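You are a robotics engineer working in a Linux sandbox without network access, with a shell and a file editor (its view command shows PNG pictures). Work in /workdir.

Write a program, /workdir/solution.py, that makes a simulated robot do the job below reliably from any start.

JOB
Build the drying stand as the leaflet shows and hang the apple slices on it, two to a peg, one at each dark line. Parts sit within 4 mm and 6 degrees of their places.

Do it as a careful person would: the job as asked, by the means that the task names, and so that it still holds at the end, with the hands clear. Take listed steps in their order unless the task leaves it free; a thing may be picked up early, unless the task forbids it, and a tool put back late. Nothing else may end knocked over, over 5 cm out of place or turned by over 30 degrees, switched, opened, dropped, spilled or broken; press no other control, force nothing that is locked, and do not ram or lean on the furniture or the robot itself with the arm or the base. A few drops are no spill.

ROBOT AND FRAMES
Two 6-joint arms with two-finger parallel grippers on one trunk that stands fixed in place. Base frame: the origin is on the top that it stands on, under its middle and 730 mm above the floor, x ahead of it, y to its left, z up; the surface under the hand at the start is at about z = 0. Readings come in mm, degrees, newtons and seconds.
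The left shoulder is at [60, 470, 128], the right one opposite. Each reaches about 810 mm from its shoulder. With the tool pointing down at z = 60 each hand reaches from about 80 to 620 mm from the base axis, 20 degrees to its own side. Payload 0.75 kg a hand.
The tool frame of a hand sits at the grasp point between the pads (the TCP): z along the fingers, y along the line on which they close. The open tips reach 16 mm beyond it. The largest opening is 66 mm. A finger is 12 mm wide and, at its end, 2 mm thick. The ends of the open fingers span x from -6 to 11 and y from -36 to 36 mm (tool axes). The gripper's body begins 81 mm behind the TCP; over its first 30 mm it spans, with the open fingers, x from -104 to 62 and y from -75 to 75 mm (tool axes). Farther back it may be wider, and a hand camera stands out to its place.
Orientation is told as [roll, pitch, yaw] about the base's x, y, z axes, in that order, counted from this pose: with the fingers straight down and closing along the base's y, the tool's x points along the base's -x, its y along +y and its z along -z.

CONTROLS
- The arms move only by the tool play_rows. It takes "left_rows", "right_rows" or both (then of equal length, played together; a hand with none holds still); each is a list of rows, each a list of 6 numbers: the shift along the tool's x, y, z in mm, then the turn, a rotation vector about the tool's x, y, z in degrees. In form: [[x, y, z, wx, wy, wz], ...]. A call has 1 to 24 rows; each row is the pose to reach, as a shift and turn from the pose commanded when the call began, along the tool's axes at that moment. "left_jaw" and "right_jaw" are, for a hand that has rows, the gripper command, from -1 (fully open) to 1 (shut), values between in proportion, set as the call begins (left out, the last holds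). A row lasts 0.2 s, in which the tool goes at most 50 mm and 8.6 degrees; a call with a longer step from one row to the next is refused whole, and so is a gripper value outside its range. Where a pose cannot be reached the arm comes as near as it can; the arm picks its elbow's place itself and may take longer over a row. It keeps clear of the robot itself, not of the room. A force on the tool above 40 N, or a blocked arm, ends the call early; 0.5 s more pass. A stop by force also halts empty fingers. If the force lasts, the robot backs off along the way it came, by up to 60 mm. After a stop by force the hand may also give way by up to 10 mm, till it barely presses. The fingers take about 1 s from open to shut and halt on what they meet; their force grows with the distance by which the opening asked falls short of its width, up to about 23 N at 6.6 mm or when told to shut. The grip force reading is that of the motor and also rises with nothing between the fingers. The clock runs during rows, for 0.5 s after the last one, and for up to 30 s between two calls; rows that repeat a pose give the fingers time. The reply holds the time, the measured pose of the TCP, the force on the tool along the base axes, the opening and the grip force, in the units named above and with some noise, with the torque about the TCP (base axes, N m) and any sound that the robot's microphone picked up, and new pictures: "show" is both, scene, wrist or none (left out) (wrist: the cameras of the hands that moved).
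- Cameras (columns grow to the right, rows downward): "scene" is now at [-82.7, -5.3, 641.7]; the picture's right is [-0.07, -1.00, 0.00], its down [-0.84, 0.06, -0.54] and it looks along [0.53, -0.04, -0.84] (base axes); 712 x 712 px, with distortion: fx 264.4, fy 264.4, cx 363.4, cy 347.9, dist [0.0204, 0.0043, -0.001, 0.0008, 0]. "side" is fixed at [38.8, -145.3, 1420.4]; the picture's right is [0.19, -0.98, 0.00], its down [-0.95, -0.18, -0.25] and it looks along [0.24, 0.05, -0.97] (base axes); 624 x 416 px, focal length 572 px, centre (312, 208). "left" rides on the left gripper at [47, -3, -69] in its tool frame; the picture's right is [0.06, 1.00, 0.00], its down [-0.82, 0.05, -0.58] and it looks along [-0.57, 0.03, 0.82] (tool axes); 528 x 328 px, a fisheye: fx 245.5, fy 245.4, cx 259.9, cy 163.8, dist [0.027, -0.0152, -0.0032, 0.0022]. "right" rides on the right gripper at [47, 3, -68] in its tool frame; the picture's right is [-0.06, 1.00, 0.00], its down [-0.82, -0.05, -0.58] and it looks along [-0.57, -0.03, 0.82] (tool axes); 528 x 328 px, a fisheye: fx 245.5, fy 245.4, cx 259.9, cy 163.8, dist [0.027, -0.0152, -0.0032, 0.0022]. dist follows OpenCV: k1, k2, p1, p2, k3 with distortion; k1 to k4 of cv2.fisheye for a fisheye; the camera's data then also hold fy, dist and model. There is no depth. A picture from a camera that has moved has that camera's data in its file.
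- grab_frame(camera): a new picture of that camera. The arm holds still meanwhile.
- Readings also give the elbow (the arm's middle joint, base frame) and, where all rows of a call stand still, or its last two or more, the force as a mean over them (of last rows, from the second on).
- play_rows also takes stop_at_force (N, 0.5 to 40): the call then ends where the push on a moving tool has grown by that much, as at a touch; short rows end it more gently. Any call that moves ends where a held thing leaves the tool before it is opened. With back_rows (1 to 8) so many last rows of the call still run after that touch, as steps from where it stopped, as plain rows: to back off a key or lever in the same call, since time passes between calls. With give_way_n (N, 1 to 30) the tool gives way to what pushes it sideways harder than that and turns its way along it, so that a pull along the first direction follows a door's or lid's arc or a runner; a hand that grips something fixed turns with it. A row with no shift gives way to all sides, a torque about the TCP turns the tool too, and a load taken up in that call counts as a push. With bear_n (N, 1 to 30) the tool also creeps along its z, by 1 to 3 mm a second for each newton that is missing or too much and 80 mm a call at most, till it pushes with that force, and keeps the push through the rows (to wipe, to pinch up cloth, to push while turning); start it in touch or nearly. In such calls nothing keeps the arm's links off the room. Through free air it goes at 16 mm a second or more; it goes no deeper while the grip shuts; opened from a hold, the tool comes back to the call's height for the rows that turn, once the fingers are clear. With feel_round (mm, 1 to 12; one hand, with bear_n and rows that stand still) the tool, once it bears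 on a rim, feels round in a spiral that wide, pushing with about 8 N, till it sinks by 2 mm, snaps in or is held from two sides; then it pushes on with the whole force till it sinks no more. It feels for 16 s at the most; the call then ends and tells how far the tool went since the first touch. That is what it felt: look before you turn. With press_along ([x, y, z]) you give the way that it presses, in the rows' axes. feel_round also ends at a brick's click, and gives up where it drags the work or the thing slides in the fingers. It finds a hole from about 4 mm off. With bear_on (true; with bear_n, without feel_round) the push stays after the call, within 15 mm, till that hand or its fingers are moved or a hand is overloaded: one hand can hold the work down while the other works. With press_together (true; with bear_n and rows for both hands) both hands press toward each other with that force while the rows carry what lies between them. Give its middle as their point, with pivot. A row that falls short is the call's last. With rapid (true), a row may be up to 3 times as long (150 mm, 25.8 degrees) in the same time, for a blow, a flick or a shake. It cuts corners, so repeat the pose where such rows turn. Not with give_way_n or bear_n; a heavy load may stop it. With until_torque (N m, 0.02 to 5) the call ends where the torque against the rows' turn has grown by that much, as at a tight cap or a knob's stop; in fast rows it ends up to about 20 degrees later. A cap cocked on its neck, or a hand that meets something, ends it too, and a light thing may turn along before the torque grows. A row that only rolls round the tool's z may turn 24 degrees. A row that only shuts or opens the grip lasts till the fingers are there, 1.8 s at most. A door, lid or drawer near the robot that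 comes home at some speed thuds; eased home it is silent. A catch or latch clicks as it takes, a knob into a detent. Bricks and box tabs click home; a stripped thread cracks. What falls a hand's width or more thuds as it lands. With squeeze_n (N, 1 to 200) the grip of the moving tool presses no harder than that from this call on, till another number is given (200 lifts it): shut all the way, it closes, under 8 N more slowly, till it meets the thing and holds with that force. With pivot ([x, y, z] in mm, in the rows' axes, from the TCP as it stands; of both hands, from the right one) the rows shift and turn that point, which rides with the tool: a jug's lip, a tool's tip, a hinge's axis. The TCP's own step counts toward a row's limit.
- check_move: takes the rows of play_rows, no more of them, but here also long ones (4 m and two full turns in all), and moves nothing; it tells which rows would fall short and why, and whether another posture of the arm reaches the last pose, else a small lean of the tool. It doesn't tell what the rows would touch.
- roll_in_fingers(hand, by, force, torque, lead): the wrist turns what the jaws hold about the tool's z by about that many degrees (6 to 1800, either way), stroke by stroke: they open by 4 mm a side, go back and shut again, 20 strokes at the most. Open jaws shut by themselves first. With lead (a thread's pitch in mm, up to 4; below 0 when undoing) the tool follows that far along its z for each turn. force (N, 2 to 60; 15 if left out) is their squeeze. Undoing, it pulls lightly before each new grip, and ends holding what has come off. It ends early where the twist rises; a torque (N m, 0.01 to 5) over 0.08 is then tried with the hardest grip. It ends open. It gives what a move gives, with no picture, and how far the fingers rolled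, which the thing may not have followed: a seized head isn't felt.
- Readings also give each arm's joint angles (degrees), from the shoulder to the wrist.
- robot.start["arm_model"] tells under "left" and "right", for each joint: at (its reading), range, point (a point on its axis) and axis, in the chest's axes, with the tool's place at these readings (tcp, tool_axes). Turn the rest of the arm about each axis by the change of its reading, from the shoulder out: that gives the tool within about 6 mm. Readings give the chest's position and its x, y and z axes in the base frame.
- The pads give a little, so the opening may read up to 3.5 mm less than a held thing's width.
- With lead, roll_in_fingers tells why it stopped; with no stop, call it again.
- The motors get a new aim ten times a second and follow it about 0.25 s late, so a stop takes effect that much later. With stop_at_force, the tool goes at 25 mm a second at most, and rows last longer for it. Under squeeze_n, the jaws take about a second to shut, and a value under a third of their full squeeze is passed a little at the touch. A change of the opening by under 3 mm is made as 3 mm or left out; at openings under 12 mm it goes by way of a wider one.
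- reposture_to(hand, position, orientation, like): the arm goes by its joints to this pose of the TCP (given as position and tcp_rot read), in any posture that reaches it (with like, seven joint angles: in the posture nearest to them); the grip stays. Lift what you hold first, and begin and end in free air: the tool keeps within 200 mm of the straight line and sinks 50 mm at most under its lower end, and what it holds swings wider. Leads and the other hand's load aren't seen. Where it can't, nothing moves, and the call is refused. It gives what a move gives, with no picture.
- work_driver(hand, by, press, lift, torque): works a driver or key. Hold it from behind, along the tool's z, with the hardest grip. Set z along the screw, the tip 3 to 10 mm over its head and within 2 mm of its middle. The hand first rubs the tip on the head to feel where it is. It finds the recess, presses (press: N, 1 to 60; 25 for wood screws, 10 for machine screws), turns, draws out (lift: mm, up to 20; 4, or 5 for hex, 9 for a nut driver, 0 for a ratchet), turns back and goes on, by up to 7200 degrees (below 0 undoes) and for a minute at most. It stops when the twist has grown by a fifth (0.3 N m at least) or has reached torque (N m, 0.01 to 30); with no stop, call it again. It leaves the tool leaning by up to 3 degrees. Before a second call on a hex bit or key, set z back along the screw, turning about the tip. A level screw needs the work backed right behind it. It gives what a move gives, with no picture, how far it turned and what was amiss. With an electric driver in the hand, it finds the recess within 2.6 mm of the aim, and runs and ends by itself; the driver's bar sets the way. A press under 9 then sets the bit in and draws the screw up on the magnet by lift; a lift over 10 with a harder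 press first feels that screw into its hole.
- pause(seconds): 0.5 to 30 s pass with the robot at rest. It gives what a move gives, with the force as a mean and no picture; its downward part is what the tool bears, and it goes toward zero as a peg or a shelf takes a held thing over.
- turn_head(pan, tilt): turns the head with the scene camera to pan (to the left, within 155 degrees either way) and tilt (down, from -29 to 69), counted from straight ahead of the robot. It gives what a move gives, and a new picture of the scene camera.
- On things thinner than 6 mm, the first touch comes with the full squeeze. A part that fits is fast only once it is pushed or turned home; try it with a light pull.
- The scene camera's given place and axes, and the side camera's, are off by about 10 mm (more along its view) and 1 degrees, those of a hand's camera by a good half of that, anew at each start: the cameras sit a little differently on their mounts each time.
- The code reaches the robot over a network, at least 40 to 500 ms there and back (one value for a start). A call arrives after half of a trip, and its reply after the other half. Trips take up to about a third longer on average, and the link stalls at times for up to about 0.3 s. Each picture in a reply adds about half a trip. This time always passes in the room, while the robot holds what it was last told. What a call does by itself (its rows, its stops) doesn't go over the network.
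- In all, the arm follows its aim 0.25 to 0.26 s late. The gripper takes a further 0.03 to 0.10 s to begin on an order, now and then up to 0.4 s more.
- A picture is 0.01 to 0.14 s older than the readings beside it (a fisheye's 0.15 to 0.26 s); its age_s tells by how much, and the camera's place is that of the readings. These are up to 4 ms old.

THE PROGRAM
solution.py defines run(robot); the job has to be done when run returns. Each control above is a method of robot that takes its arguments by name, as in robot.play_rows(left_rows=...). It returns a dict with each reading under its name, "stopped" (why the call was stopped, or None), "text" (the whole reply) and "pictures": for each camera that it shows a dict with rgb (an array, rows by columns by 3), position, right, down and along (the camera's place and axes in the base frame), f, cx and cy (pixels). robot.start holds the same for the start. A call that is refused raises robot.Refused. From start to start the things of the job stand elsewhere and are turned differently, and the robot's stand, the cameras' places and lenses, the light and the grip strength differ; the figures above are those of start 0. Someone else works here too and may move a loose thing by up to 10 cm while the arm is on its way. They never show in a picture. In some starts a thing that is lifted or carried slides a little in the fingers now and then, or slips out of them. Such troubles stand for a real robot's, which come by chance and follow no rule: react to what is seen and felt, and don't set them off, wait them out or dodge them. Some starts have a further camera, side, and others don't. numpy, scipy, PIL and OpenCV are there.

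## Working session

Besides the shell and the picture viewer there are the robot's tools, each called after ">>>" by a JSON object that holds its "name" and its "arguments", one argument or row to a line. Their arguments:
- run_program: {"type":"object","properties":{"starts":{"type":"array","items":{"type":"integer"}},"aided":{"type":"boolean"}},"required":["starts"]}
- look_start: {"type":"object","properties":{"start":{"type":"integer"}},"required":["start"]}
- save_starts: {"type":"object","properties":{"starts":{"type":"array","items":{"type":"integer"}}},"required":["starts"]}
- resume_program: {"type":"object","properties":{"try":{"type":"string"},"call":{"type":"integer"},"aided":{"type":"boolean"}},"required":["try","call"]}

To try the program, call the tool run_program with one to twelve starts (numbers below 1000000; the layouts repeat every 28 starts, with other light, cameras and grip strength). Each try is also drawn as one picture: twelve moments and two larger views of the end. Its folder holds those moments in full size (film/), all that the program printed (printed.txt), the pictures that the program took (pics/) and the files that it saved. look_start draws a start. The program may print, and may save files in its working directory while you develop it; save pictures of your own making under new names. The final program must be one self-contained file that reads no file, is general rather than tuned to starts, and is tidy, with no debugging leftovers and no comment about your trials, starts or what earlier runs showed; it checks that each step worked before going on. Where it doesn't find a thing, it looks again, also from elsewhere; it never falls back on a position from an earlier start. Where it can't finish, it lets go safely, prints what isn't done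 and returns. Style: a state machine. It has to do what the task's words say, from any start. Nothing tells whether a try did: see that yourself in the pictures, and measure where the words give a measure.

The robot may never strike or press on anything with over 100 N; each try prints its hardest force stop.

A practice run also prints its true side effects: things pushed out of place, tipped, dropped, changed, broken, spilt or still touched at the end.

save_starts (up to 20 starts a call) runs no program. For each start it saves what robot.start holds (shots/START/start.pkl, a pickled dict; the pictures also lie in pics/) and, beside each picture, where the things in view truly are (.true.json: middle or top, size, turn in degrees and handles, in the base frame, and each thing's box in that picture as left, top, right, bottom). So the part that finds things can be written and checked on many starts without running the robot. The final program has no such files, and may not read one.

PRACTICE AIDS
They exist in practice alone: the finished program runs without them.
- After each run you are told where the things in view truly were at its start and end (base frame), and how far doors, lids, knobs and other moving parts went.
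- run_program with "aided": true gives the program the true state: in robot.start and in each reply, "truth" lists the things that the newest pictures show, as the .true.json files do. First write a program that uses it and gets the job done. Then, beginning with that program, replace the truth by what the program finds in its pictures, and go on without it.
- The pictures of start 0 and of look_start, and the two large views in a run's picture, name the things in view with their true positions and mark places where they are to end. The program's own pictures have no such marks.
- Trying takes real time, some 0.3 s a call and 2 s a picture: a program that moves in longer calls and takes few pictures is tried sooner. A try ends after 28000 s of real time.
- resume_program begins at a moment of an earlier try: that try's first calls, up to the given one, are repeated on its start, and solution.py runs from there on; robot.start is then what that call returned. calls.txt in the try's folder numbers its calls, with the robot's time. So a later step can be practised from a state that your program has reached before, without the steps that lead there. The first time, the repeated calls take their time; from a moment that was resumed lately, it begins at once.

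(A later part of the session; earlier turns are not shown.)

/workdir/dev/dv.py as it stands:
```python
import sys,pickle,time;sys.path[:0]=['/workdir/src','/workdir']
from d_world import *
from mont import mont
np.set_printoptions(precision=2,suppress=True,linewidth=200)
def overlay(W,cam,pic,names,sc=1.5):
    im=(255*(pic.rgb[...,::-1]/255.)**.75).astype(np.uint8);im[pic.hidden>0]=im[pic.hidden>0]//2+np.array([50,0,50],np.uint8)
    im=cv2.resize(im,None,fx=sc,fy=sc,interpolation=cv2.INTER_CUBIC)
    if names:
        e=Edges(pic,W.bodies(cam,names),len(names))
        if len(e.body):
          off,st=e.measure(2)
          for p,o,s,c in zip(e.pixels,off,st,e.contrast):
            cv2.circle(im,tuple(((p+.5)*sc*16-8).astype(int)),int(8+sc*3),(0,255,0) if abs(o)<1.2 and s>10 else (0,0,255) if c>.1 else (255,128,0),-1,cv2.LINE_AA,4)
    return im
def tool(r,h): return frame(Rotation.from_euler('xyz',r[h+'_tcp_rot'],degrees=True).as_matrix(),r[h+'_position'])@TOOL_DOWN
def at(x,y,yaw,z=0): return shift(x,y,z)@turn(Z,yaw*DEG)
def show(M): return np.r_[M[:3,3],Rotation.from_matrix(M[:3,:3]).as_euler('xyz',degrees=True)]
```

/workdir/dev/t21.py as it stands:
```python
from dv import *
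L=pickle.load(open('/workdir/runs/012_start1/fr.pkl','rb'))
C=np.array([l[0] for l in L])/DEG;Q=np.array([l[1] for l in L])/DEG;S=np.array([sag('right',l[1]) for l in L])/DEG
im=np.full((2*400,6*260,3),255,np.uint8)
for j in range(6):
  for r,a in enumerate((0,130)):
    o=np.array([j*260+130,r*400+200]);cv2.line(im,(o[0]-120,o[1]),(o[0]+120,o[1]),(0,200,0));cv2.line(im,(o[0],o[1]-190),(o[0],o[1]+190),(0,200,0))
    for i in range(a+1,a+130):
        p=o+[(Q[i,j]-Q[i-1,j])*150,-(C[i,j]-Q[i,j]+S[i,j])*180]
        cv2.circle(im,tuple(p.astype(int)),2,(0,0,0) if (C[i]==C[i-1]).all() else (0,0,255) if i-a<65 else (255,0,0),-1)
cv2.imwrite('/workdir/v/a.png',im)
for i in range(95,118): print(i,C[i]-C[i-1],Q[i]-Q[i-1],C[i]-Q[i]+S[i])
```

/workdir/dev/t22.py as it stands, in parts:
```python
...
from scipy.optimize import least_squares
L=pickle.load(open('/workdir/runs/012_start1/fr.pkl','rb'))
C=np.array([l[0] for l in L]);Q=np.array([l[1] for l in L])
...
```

>>> {"name": "run_program", "arguments": {
  "starts": [1]
}}

```text
start 1: the program ran to its end; ended at 225 s after 263 calls; force stops 0; side effects: none; picture: runs/013_start1/film.png
truly, at the start (base frame, mm): drying stand foot middle [461.0, -122.0, 29.0], turned -97.0 degrees; forked mast middle [141.0, 21.0, 73.0], turned 158.0 degrees; cross bar middle [267.0, -101.0, 15.0], turned 112.0 degrees; drying peg middle [445.0, 216.0, 27.0], turned -116.0 degrees; cored apple slice middle [299.0, -366.0, 38.0], turned -102.0 degrees; cored apple slice middle [283.0, -444.0, 38.0], turned -102.0 degrees; drying peg middle [426.0, 177.0, 27.0], turned -116.0 degrees; cored apple slice middle [342.0, -375.0, 38.0], turned -102.0 degrees; cored apple slice middle [326.0, -453.0, 38.0], turned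 -102.0 degrees; drying peg middle [408.0, 140.0, 27.0], turned -116.0 degrees; cored apple slice middle [385.0, -384.0, 38.0], turned -102.0 degrees; cored apple slice middle [369.0, -462.0, 38.0], turned -102.0 degrees; drying peg middle [390.0, 103.0, 27.0], turned -116.0 degrees; cored apple slice middle [428.0, -393.0, 38.0], turned -102.0 degrees; cored apple slice middle [412.0, -471.0, 38.0], turned -102.0 degrees; peg rest middle [408.0, 163.0, 14.0], turned -116.0 degrees
truly, at the end (base frame, mm): drying stand foot middle [461.0, -122.0, 29.0], turned -97.0 degrees; forked mast middle [141.0, 21.0, 73.0], turned 158.0 degrees; cross bar middle [267.0, -101.0, 15.0], turned 112.0 degrees; drying peg middle [445.0, 216.0, 27.0], turned -116.0 degrees; cored apple slice middle [299.0, -366.0, 38.0], turned -102.0 degrees; cored apple slice middle [283.0, -444.0, 38.0], turned -102.0 degrees; drying peg middle [426.0, 177.0, 27.0], turned -116.0 degrees; cored apple slice middle [342.0, -375.0, 38.0], turned -102.0 degrees; cored apple slice middle [326.0, -453.0, 38.0], turned -102.0 degrees; drying peg middle [408.0, 140.0, 27.0], turned -116.0 degrees; cored apple slice middle [385.0, -384.0, 38.0], turned -102.0 degrees; cored apple slice middle [369.0, -462.0, 38.0], turned -102.0 degrees; drying peg middle [390.0, 103.0, 27.0], turned -116.0 degrees; cored apple slice middle [428.0, -393.0, 38.0], turned -102.0 degrees; cored apple slice middle [412.0, -471.0, 38.0], turned -102.0 degrees; slice rack middle [355.0, -418.0, 12.0], turned -102.0 degrees
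_torque: [0.07, -0.03, 0.08]
right_grip_width: 66.0
right_grasp_force: 0.0
right_joint angles: [28.2, -10.3, 0.0, 96.0, 1.1, 93.1, 26.9]
right_elbow: [64.1, -468.1, 434.0]
chest position: [-0.1, -0.2, 128.1]
chest axes: [[1.0, 0.0, 0.0], [0.0, 1.0, 0.0], [0.0, 0.0, 1.0]]
head pan, tilt: [-8.6, 49.5]
```

```bash
cd /workdir/dev; sed -i 's/012_start1/013_start1/; s/range(95,118)/range(95,101)/' t21.py; python t21.py;  sed 's/012_start1/013_start1/; /^R=np/,$d' t22.py > t22b.py; python t22b.py
```

```text
95 [ 0.2 -0.6 -0.3 -0.1 -0.3 -0.3] [ 0.11 -0.02 -0.6   0.06 -0.   -0.44] [ 0.32  0.05 -0.21  0.03 -0.19 -0.19]
96 [ 0.3 -0.1  0.3 -0.3  0.3  0.1] [ 0.43 -0.02  0.01 -0.45 -0.05  0.05] [ 0.19 -0.03  0.08  0.18  0.16 -0.15]
97 [ 0.1   0.1   0.05  0.3   0.6  -0.1 ] [ 0.04  0.07 -0.17  0.29  0.57 -0.04] [ 0.25 -0.    0.3   0.18  0.19 -0.2 ]
98 [ 0.05  0.1  -0.05  0.3   0.6  -0.3 ] [ 0.07  0.   -0.02  0.2   0.81  0.02] [ 0.24  0.09  0.27  0.28 -0.03 -0.52]
99 [ 0.6  -0.3  -0.05  0.6   0.1  -0.05] [ 0.52 -0.07  0.18  0.89  0.21 -0.33] [ 0.31 -0.14  0.04 -0.01 -0.14 -0.24]
100 [-0.6 -0.2  0.1  0.3 -0.3 -0.3] [-0.02  0.04 -0.13  0.15 -0.03 -0.4 ] [-0.27 -0.37  0.27  0.14 -0.41 -0.14]
[[0.05 0.09 0.13 0.12 0.17 0.11]
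 [0.3  0.6  0.4  0.15 0.1  0.3 ]]
[[0.06 0.05 0.05 0.08 0.09 0.09]
 [0.4  0.4  0.4  0.15 0.1  0.3 ]]
exact 0.09094831201463194
```

View /workdir/v/a.png

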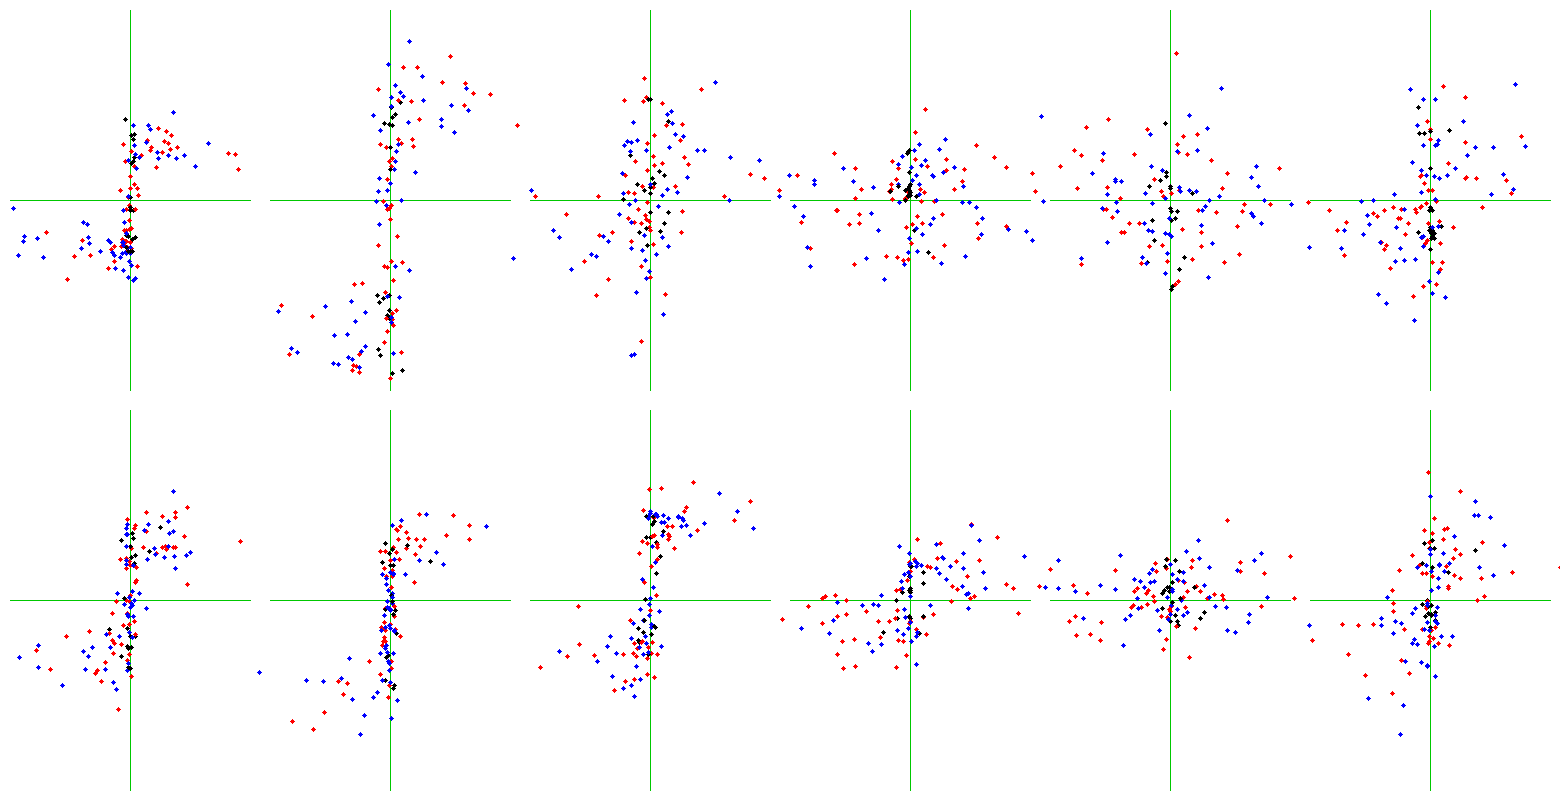

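```bash
cd /workdir; wc -l src/*.py dev/*.py; cat src/a_geometry.py src/b_shapes.py
```

```text
   159 src/a_geometry.py
   314 src/b_shapes.py
   199 src/c_vision.py
   201 src/d_world.py
    98 src/e_search.py
    91 src/f_plan.py
   154 src/g_arms.py
   150 src/h_grips.py
   223 src/i_job.py
   131 dev/base.py
    36 dev/dry.py
    17 dev/dv.py
    57 dev/hook.py
    15 dev/lay.py
    19 dev/lk.py
    14 dev/t1.py
    54 dev/t10.py
    13 dev/t11.py
    34 dev/t12.py
     4 dev/t13.py
    21 dev/t14.py
    12 dev/t15.py
    28 dev/t16.py
     9 dev/t17.py
    12 dev/t18.py
    14 dev/t19.py
    16 dev/t2.py
    11 dev/t20.py
    12 dev/t21.py
    36 dev/t22.py
    30 dev/t22b.py
    48 dev/t3.py
     9 dev/t4.py
    18 dev/t5.py
    31 dev/t6.py
    34 dev/t7.py
     4 dev/t8.py
    36 dev/t9.py
   224 dev/vis.py
  2588 total
"""Builds the apple drying stand and hangs the slices on it.

Lengths are in mm, angles in radians unless named otherwise, poses are 4x4 matrices.
The cameras match edge models of the parts; a Kalman filter turns the matches into the poses
of the parts and the errors of the arms and cameras; a state machine plans and makes the moves.
"""
import collections
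import enum
import functools
import itertools

import cv2
import numpy as np
from scipy.sparse.csgraph import dijkstra
from scipy.spatial import cKDTree
from scipy.spatial.transform import Rotation

# ---------------------------------------------------------------- geometry

X, Y, Z = 0, 1, 2
DEG = np.pi / 180
RANDOM = np.random.default_rng(1)


def frame(rotation=np.eye(3), position=(0, 0, 0)):
    rotation, position = np.asarray(rotation, float), np.asarray(position, float)
    pose = np.zeros(np.broadcast_shapes(rotation.shape[:-2], position.shape[:-1]) + (4, 4))
    pose[..., :3, :3], pose[..., :3, 3], pose[..., 3, 3] = rotation, position, 1
    return pose


def shift(x=0, y=0, z=0):
    return frame(position=np.stack(np.broadcast_arrays(x, y, z), -1))


def turn(axis, angle):
    pose = np.zeros(np.shape(angle) + (4, 4)) + np.eye(4)
    a, b = (axis + 1) % 3, (axis + 2) % 3
    pose[..., a, a] = pose[..., b, b] = np.cos(angle)
    pose[..., b, a], pose[..., a, b] = np.sin(angle), -np.sin(angle)
    return pose


def inverse(pose):
    back = np.swapaxes(pose[..., :3, :3], -1, -2)
    return frame(back, -(back @ pose[..., :3, 3:])[..., 0])


def carry(pose, points):
    """The points of a frame, told in the frame that its pose is given in."""
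    return np.asarray(points, float) @ np.swapaxes(pose[..., :3, :3], -1, -2) + pose[..., None, :3, 3]


def twist(step):
    """The pose of a shift and a rotation vector."""
    return frame(Rotation.from_rotvec(step[3:]).as_matrix(), step[:3])


def untwist(pose):
    return np.r_[pose[:3, 3], Rotation.from_matrix(pose[:3, :3]).as_rotvec()]


def adjoint(pose):
    """Takes a small twist from the pose's own frame to the outer one."""
    rotation, matrix = pose[:3, :3], np.zeros((6, 6))
    matrix[:3, :3] = matrix[3:, 3:] = rotation
    matrix[:3, 3:] = np.cross(pose[:3, 3], rotation.T).T
    return matrix


def spread(shifts, degrees):
    """The covariance of a twist with these standard deviations."""
    return np.diag(np.r_[np.ones(3) * shifts, np.ones(3) * degrees * DEG] ** 2)


def gap(a, b):
    """The distance and the angle in degrees between two poses."""
    step = untwist(inverse(a) @ b)
    return np.linalg.norm(step[:3]), np.linalg.norm(step[3:]) / DEG


def between(a, b, step=8, degrees=3):
    """Evenly spaced poses on the straight way from a (left out) to b."""
    whole = untwist(inverse(a) @ b)
    distance, angle = gap(a, b)
    count = int(max(1, np.ceil(distance / step), np.ceil(angle / degrees)))
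    return np.array([a @ twist(whole * (i + 1) / count) for i in range(count)])


def unit(vectors):
    return vectors / (np.linalg.norm(vectors, axis=-1, keepdims=True) + 1e-12)


# ---------------------------------------------------------------- arm kinematics

HANDS = ("right", "left")
OTHER = {"right": "left", "left": "right"}
SHOULDER = {"right": np.array([60, -470, 128.0]), "left": np.array([60, 470, 128.0])}
MIRROR = {"right": np.ones(6), "left": np.array([-1, 1, 1, -1, 1, -1.0])}
UPPER_ARM, ELBOW_OFFSET, FOREARM, HAND_LENGTH = 300, 59.55, 300, 199.8
JOINT_AXES = (Z, Y, Y, X, Y, X)
JOINT_SEATS = (shift(), shift(), shift(ELBOW_OFFSET, 0, UPPER_ARM) @ turn(Y, -np.pi / 2),
               shift(FOREARM), shift(), shift())
TOOL_SEAT = shift(HAND_LENGTH) @ turn(Y, np.pi / 2)
LOWEST = np.array([-150, -95, 24, -170, 12, -170]) * DEG
HIGHEST = np.array([150, 66, 160, 170, 120, 170]) * DEG
TOOL_DOWN = turn(Y, np.pi)


def links(hand, joints):
    """The frames of the six joints and, last, of the tool."""
    pose, frames = shift(*SHOULDER[hand]), []
    for index, (seat, axis) in enumerate(zip(JOINT_SEATS, JOINT_AXES)):
        pose = pose @ seat @ turn(axis, joints[..., index])
        frames.append(pose)
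    return frames + [pose @ TOOL_SEAT]


def forward(hand, joints):
    return links(hand, joints)[-1]


def jacobian(hand, joints):
    """The tool's twist, in its own frame, for a turn of each joint."""
    *frames, tool = links(hand, joints)
    back = inverse(tool)
    return np.stack([adjoint(back @ f)[:, 3 + axis] for f, axis in zip(frames, JOINT_AXES)], 1)


def solve(hand, tool):
    """The joint angles for tool poses, with the elbow up and the wrist bent down."""
    wrist = tool[..., :3, 3] - HAND_LENGTH * tool[..., :3, 2] - SHOULDER[hand]
    upper, lean = np.hypot(UPPER_ARM, ELBOW_OFFSET), np.arctan2(ELBOW_OFFSET, UPPER_ARM)
    cosine = np.clip(((wrist ** 2).sum(-1) - upper ** 2 - FOREARM ** 2) / (2 * upper * FOREARM), -1, 1)
    bend, waist = np.arccos(cosine), np.arctan2(wrist[..., 1], wrist[..., 0])
    lift = (np.arctan2(np.hypot(wrist[..., 0], wrist[..., 1]), wrist[..., 2]) - lean
            - np.arctan2(FOREARM * np.sin(bend), upper + FOREARM * cosine))
    rest = inverse(turn(Z, waist) @ turn(Y, lift + bend + lean - np.pi / 2)) @ tool @ inverse(TOOL_SEAT)
    return np.stack([waist, lift, bend + lean, np.arctan2(rest[..., 1, 0], -rest[..., 2, 0]),
                     np.arccos(np.clip(rest[..., 0, 0], -1, 1)),
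                     np.arctan2(rest[..., 0, 1], rest[..., 0, 2])], -1)


def leeway(joints):
    """Degrees to the nearest limit of the joints' working ranges; below zero where out of reach."""
    return np.minimum(joints - LOWEST, HIGHEST - joints).min(-1) / DEG


def sag(hand, joints):
    """How far the arm's weight turns each joint off its command."""
    *frames, tool = links(hand, joints)
    elbow, wrist = frames[2][:3, 3], frames[3][:3, 3]
    weights = ((2, 8.0, 0.3 * SHOULDER[hand] + 0.7 * elbow), (3, 7.4, (elbow + wrist) / 2),
               (6, 8.8, carry(tool, [(-10, 0, -110)])[0]))
    torque = np.zeros(6)
    for bearers, weight, middle in weights:
        for j in range(bearers):
            torque[j] += frames[j][:3, JOINT_AXES[j]] @ np.cross(middle - frames[j][:3, 3], (0, 0, -weight))
    return torque / 1000 * np.array([0, 0.135, 0.165, 0.6, 0.3, 0]) * DEG
from a_geometry import *

# ---------------------------------------------------------------- the shapes of the things

TABLE, WOOD, SHADE, BROWN, FLESH, PEEL, BLUE, WHITE, BLACK = range(9)
# For each colour: log(red / green), log(blue / green), and 0.4 log(brightness / the table's).
TINTS = np.array([(-0.27, -0.02, 0), (0.21, -0.44, 0.2), (0.25, -0.45, -0.2), (0.5, -0.68, 0), (0.03, -0.33, 0.16),
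                  (0.9, -0.15, -0.05), (-0.5, 0.65, -0.25), (0, 0, 0.36), (0, 0, -0.36)], np.float32)

BOARD_TOP, SOCKET_TOP, SOCKET_Y = 25, 58, 55
MAST_HEIGHT, FORK_FLOOR = 145, 115
HOLES = (-125, -45, 45, 125)
PEG_RADIUS, PEG_LENGTH, TENON, DARK_LINES = 5.5, 112, 22, (36, 82)
SLICE_RADIUS, CORE_RADIUS, SLICE_HALF = 31.2, 11.3, 4
REST_SLOTS = (-63, -21, 21, 63)
RACK_SLOTS = tuple(itertools.product((-40, 40), (-66, -22, 22, 66)))


class Shape:
    """A thing's solids, and points along the edges that a picture may show of them.

    A point with a radius stands for a rounded edge or a rod, whose outline depends on the view.
    A point with an inward direction borders a patch of its own colour. Rods and rings lie along y.
    """

    def __init__(self, colour):
        self.colour = colour
        self.boxes, self.rods, self.pieces = [], [], []
        self.edge(np.zeros((0, 3)), 0)

    def box(self, x, y, z):
        self.boxes.append(np.array([sorted(x), sorted(y), sorted(z)], float).T)

    def edge(self, points, along, colour=None, inward=0, radius=0, slope=0, outward=0):
        ones, threes = np.ones(len(points), int), np.ones((len(points), 3))
        self.pieces.append((points, along * threes, (colour or self.colour) * ones, inward * threes,
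                            radius * ones, slope * ones, outward * threes, len(self.pieces) * ones))

    def line(self, a, b, **details):
        a, b = np.array(a, float), np.array(b, float)
        length = np.linalg.norm(b - a)
        steps = np.linspace(1.5, length - 1.5, max(1, int(length / 1.5) - 1))
        self.edge(a + steps[:, None] * unit(b - a), unit(b - a), **details)

    def rectangle(self, x, y, z, hollow=False):
        corners = np.array([(x[0], y[0], z), (x[1], y[0], z), (x[1], y[1], z), (x[0], y[1], z)])
        for a, b in zip(corners, np.roll(corners, 1, 0)):
            self.line(a, b, **(dict(colour=SHADE, inward=unit(corners.mean(0) - (a + b) / 2)) if hollow else {}))

    def posts(self, x, y, z):
        for at in itertools.product(x, y):
            self.line((*at, z[0]), (*at, z[1]))

    def rounded_box(self, x, y, z, radius):
        self.box(*[(low + 0.3 * radius, high - 0.3 * radius) for low, high in (x, y, z)])
        low, high = np.array([x, y, z], float).T + [[radius], [-radius]]
        for axis, signs in itertools.product(range(3), itertools.product((-1, 1), repeat=2)):
            outward = np.insert(signs, axis, 0)
            self.line(np.where(outward > 0, high, low), np.where(outward < 0, low, high),
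                      radius=radius, outward=outward)

    def ring(self, middle, radius, hollow=False, **details):
        angles = np.linspace(0, 2 * np.pi, max(20, int(radius * 5)), endpoint=False)
        spokes = np.c_[np.cos(angles), 0 * angles, np.sin(angles)]
        self.edge(middle + radius * spokes, np.cross(spokes, (0, 1, 0)),
                  **(dict(colour=SHADE, inward=-spokes) if hollow else details))

    def band(self, y, half, radius, colour):
        for side in (-1, 1):
            self.ring((0, y + side * half, 0), radius, colour=colour, inward=(0, -side, 0))

    def flanks(self, y, radii, colour=None):
        share = np.linspace(0, 1, max(3, int((y[1] - y[0]) / 1.5) + 1))[1:-1]
        points = np.outer(y[0] + share * (y[1] - y[0]), (0, 1, 0))
        for side in (1, -1):
            self.edge(points, (0, 1, 0), colour, radius=side * (radii[0] + share * (radii[1] - radii[0])),
                      slope=(radii[1] - radii[0]) / (y[1] - y[0]))

    def finish(self):
        (self.points, self.along, self.colours, self.inward, self.radius, self.slope, self.outward,
         self.piece) = [np.concatenate(column) for column in zip(*self.pieces)]
        self.boxes = np.array(self.boxes).reshape(-1, 2, 3)
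        rods = [[(-r, y0, -r), (r, y1, r)] for y0, y1, r, _ in self.rods]
        self.hull = np.concatenate([self.boxes, np.array(rods, float).reshape(-1, 2, 3)])
        spots = np.r_[self.hull.reshape(-1, 3), self.points]
        self.bounds = np.array([spots.min(0), spots.max(0)])
        self.middle, self.size = self.bounds.mean(0), np.linalg.norm(np.ptp(self.bounds, axis=0)) / 2
        return self

    def distance(self, points):
        """How far points lie outside the solids; below zero inside."""
        points = points[..., None, :]
        beyond = [np.maximum(self.boxes[:, 0] - points, points - self.boxes[:, 1])]
        for y0, y1, radius, core in self.rods:
            spoke = np.hypot(points[..., X], points[..., Z])
            beyond.append(np.stack([np.maximum(spoke - radius, core - spoke if core else -radius),
                                    np.maximum(y0 - points[..., Y], points[..., Y] - y1), 0 * spoke - radius], -1))
        beyond = np.concatenate(beyond, -2)
        return (np.linalg.norm(np.maximum(beyond, 0), axis=-1) + np.minimum(beyond.max(-1), 0)).min(-1)

    def filling(self, count):
        """Points spread at random through the solids."""
        points = RANDOM.uniform(*self.bounds, (30 * count, 3))
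        return points[self.distance(points) < 0][:count]

    def outline(self, eye):
        """The edge points and their directions as seen from the eye, and which of them apply."""
        points, along, valid = self.points.copy(), self.along.copy(), np.ones(len(self.points), bool)
        curved = self.radius != 0
        radius, slope, outward = self.radius[curved], self.slope[curved], self.outward[curved]
        sight = eye - points[curved]
        ahead = (sight * along[curved]).sum(1)
        sight -= ahead[:, None] * along[curved]
        cosine = (abs(radius) + slope * ahead) / (np.linalg.norm(sight, axis=1) + 1e-9)
        side = np.cross(along[curved], unit(sight))
        side *= np.sign(np.where(outward.any(1), (side * outward).sum(1), radius))[:, None]
        normal = unit(sight) * cosine[:, None] + side * np.sqrt(np.maximum(1 - cosine ** 2, 0))[:, None]
        valid[curved] = (abs(cosine) < 1) & (normal * outward >= 0).all(1)
        points[curved] += abs(radius)[:, None] * normal
        along[curved] += slope[:, None] * normal
        return points, along, valid

    def cast(self, eye, rays, shrink=0):
        """How far each ray from the eye goes till it meets a solid."""
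        rays = np.where(abs(rays) < 1e-9, 1e-9, rays)
        a = (self.boxes[:, 0] + shrink - eye) / rays[:, None]
        b = (self.boxes[:, 1] - shrink - eye) / rays[:, None]
        enter, leave = np.minimum(a, b).max(2), np.maximum(a, b).min(2)
        depth = np.where((enter < leave) & (enter > 0), enter, np.inf).min(1, initial=np.inf)
        square = rays[:, X] ** 2 + rays[:, Z] ** 2
        nearest = -(eye[X] * rays[:, X] + eye[Z] * rays[:, Z]) / square
        miss = eye[X] ** 2 + eye[Z] ** 2 - nearest ** 2 * square
        for y0, y1, radius, core in self.rods:
            a, b = (y0 + shrink - eye[Y]) / rays[:, Y], (y1 - shrink - eye[Y]) / rays[:, Y]
            half = np.sqrt(np.maximum((radius - shrink) ** 2 - miss, 0) / square)
            enter = np.maximum(np.minimum(a, b), nearest - half)
            leave = np.minimum(np.maximum(a, b), nearest + half)
            if core:
                half = np.sqrt(np.maximum((core + shrink) ** 2 - miss, 0) / square)
                enter = np.where(abs(enter - nearest) < half, nearest + half, enter)
            depth = np.minimum(depth, np.where((enter < leave) & (enter > 0), enter, np.inf))
        return depth


def foot_shape():
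    """The origin is under the board's middle; the pegs will point to -y."""
    shape = Shape(WOOD)
    shape.rounded_box((-160, 160), (-85, 85), (0, BOARD_TOP), 5.6)
    x, y, z = (-22.4, 22.4), (SOCKET_Y - 28.4, SOCKET_Y + 28.4), (BOARD_TOP, SOCKET_TOP)
    for side in (-1, 1):
        for chamfer in (0, 1.8):
            height = (BOARD_TOP, SOCKET_TOP - 2 + chamfer / 0.9)
            shape.box((side * (12.4 + chamfer), side * 22.4), y, height)
            shape.box(x, (SOCKET_Y + side * (18.4 + chamfer), SOCKET_Y + side * 28.4), height)
    shape.rectangle(x, y, SOCKET_TOP)
    shape.posts(x, y, z)
    shape.rectangle((-14.2, 14.2), (SOCKET_Y - 20.2, SOCKET_Y + 20.2), SOCKET_TOP)
    shape.rectangle((-12.4, 12.4), (SOCKET_Y - 18.4, SOCKET_Y + 18.4), SOCKET_TOP - 2, hollow=True)
    return shape.finish()


def mast_shape():
    """The origin is under the mast; the fork is open along x."""
    shape, x, y = Shape(WOOD), (-12, 12), (-18, 18)
    shape.box(x, y, (0, FORK_FLOOR))
    shape.rectangle(x, y, 0)
    shape.posts(x, y, (0, MAST_HEIGHT - 3))
    shape.posts(x, (-7.4, 7.4), (FORK_FLOOR, MAST_HEIGHT - 4))
    for side in (-1, 1):
        shape.box(x, (side * 7.4, side * 18), (FORK_FLOOR - 1, MAST_HEIGHT - 4))
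        shape.box(x, (side * 8.8, side * 18), (FORK_FLOOR - 1, MAST_HEIGHT))
        shape.rectangle(x, (side * 8.8, side * 18), MAST_HEIGHT)
        shape.line((side * 12, -7.4, FORK_FLOOR), (side * 12, 7.4, FORK_FLOOR))
    return shape.finish()


def bar_shape():
    """The origin is in the middle of the waist; the holes run along y."""
    shape, y, z = Shape(WOOD), (-12, 12), (-15, 15)
    shape.box((-14, 14), (-7, 7), z)
    for side in (-1, 1):
        shape.box((side * 12.5, side * 150), y, z)
        shape.posts((side * 12.5, side * 150), y, z)
        for height in z:
            shape.line((-12.5, side * 7, height), (12.5, side * 7, height))
            shape.line((side * 150, -12, height), (side * 150, 12, height))
            for face in (-1, 1):
                shape.line((side * 12.5, face * 12, height), (side * 150, face * 12, height))
                shape.line((side * 12.5, face * 7, height), (side * 12.5, face * 12, height))
        for x in HOLES:
            shape.ring((x, side * 12, 0), 4.1, hollow=True)
    return shape.finish()


def peg_shape():
    """The origin is in the shoulder; the tenon points to +y."""
    shape = Shape(WOOD)
    shape.rods = [(5 - PEG_LENGTH, 0, PEG_RADIUS, 0), (-PEG_LENGTH, 0, 3, 0), (-1, TENON - 3, 4, 0), (0, TENON, 2, 0)]
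    shape.flanks((-PEG_LENGTH, 5 - PEG_LENGTH), (3, PEG_RADIUS))
    shape.flanks((5 - PEG_LENGTH, 0), (PEG_RADIUS, PEG_RADIUS))
    shape.flanks((0, TENON - 3), (4, 4))
    shape.flanks((TENON - 3, TENON), (4, 2))
    for y, radius in ((-PEG_LENGTH, 3), (0, PEG_RADIUS), (TENON, 2)):
        shape.ring((0, y, 0), radius)
    for line in DARK_LINES:
        shape.band(-line, 0.9, PEG_RADIUS, SHADE)
    return shape.finish()


def slice_shape():
    shape = Shape(FLESH)
    shape.rods = [(-SLICE_HALF, SLICE_HALF, SLICE_RADIUS, CORE_RADIUS)]
    shape.flanks((-SLICE_HALF, SLICE_HALF), (SLICE_RADIUS, SLICE_RADIUS), PEEL)
    shape.band(0, 3.35, SLICE_RADIUS, PEEL)
    for side in (-1, 1):
        shape.ring((0, side * SLICE_HALF, 0), SLICE_RADIUS)
        shape.ring((0, side * SLICE_HALF, 0), CORE_RADIUS)
    return shape.finish()


def rest_shape():
    """The pegs lie along y."""
    shape = Shape(BROWN)
    shape.rounded_box((-85, 85), (-50, 50), (0, 7.7), 2)
    ends = [-85] + [x + side * 7.3 for x in REST_SLOTS for side in (-1, 1)] + [85]
    for rail in ((-44.5, -34.4), (34.4, 44.5)):
        shape.box((-85, 85), rail, (0, 21))
        for tooth in zip(ends[::2], ends[1::2]):
            shape.box(tooth, rail, (16, 28))
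            shape.rectangle(tooth, rail, 28)
    return shape.finish()


def rack_shape():
    """The slices face along y."""
    shape = Shape(BLUE)
    shape.rounded_box((-80, 80), (-85, 85), (0, 7), 1.5)
    for x, y in RACK_SLOTS:
        for side in (-1, 1):
            shape.box((x - 32.5, x + 32.5), (y + side * 5, y + side * 8), (0, 24))
    return shape.finish()


def leaflet_shape():
    """A tent whose ridge runs along x."""
    shape = Shape(WHITE)
    for level in range(10):
        half = 96.5 * (1 - level / 10)
        shape.box((-210, 210), (-half, half), (26.5 * level, 26.5 * (level + 1)))
    shape.rectangle((-210, 210), (-96.5, 96.5), 0)
    for x, y in itertools.product((-210, 210), (-96.5, 96.5)):
        shape.line((x, y, 0), (x, 0, 265))
    return shape.finish()


SHAPES = {"foot": foot_shape(), "mast": mast_shape(), "bar": bar_shape(), "peg": peg_shape(),
          "slice": slice_shape(), "rest": rest_shape(), "rack": rack_shape(), "leaflet": leaflet_shape()}

# Each edge of a finger: its two ends, and the way from it into the finger.
FINGER_EDGES = np.array([
    [(-2.3, 0.3, 12.2), (-20.7, 5.45, -38.8), (0, 1, 0)], [(14.5, 15.2, -13.3), (8.85, 3.1, 14.8), (-1, 0, 0)],
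    [(6.9, 4.8, -25.3), (10.0, 6.5, -41.9), (1, 0, 0)], [(10.5, 6.55, -43.4), (15.8, 7.2, -49.1), (1, 0, 1)],
    [(12.2, 7.8, -55.9), (5.8, 7.6, -56.0), (0, 0, -1)]])
FINGER_HIDES = np.array([
    [(-30, 8, -65), (-5, 0, 14), (5.5, -0.3, 17), (8.5, 2.2, 17), (20, 27, -40), (20, 70, -55), (-30, 70, -75)],
    [(-30, 8, -65), (21, 6, -42), (24, 6, -45), (24, 27, -45), (24, 70, -55), (0, 70, -75), (-30, 70, -75)]])


def on_finger(points, side, opening):
    """Points of a finger, told from its inner face, in the tool's frame."""
    return (np.asarray(points, float) + (0, opening / 2, 0)) * (1, side, 1)


def open_fingers_shape(opening):
    shape = Shape(TABLE)
    for side, (a, b, inward) in itertools.product((-1, 1), FINGER_EDGES):
        shape.line(*on_finger((a, b), side, opening), colour=BLACK, inward=inward * (1, side, 1))
    return shape.finish()


def finger_section(depth):
    """The span in x and in y of a finger, so far behind its tip."""
    return (-5 - 0.3 * depth, 7 + 0.2 * depth), (0.1 * depth, 2 + 0.43 * depth)


@functools.lru_cache(None)
def gripper_shape(opening):
    shape, depths = Shape(BLACK), (0, 6, 14, 24, 36, 52, 72, 90)
    for side, (near, far) in itertools.product((-1, 1), zip(depths, depths[1:])):
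        x, y = finger_section(min(far, 72))
        shape.box((x[0], x[1] + 12 * (far == 72)), side * (opening / 2 + np.array([0.1 * near, y[1]])), (16 - near, 16 - far))
    shape.box((-33, 33), (-78, 78), (-104, -72))
    shape.box((-115, 66), (-24, 24), (-145, -92))
    shape.box((33, 66), (-16, 16), (-95, -62))
    shape.box((-40, 40), (-40, 40), (-235, -100))
    return shape.finish()


def block_shape(*boxes):
    shape = Shape(BLACK)
    for box in boxes:
        shape.box(*box)
    return shape.finish()


UPPER_ARM_SHAPE = block_shape(((-35, 35), (-45, 45), (0, 340)), ((0, 95), (-45, 45), (250, 345)))
FOREARM_SHAPE = block_shape(((-40, 320), (-38, 38), (-38, 38)))
TRUNK_SHAPE = block_shape(((-60, 35), (-40, 40), (0, 200)), ((-130, 10), (-45, 45), (200, 560)),
                          *[((-140, 150), (y - 100, y + 100), (0, 25)) for y in (-470, 470)],
                          *[((-10, 130), (y - 70, y + 70), (0, 170)) for y in (-470, 470)])


def kind_of(name):
    return name.rstrip("0123456789")
```

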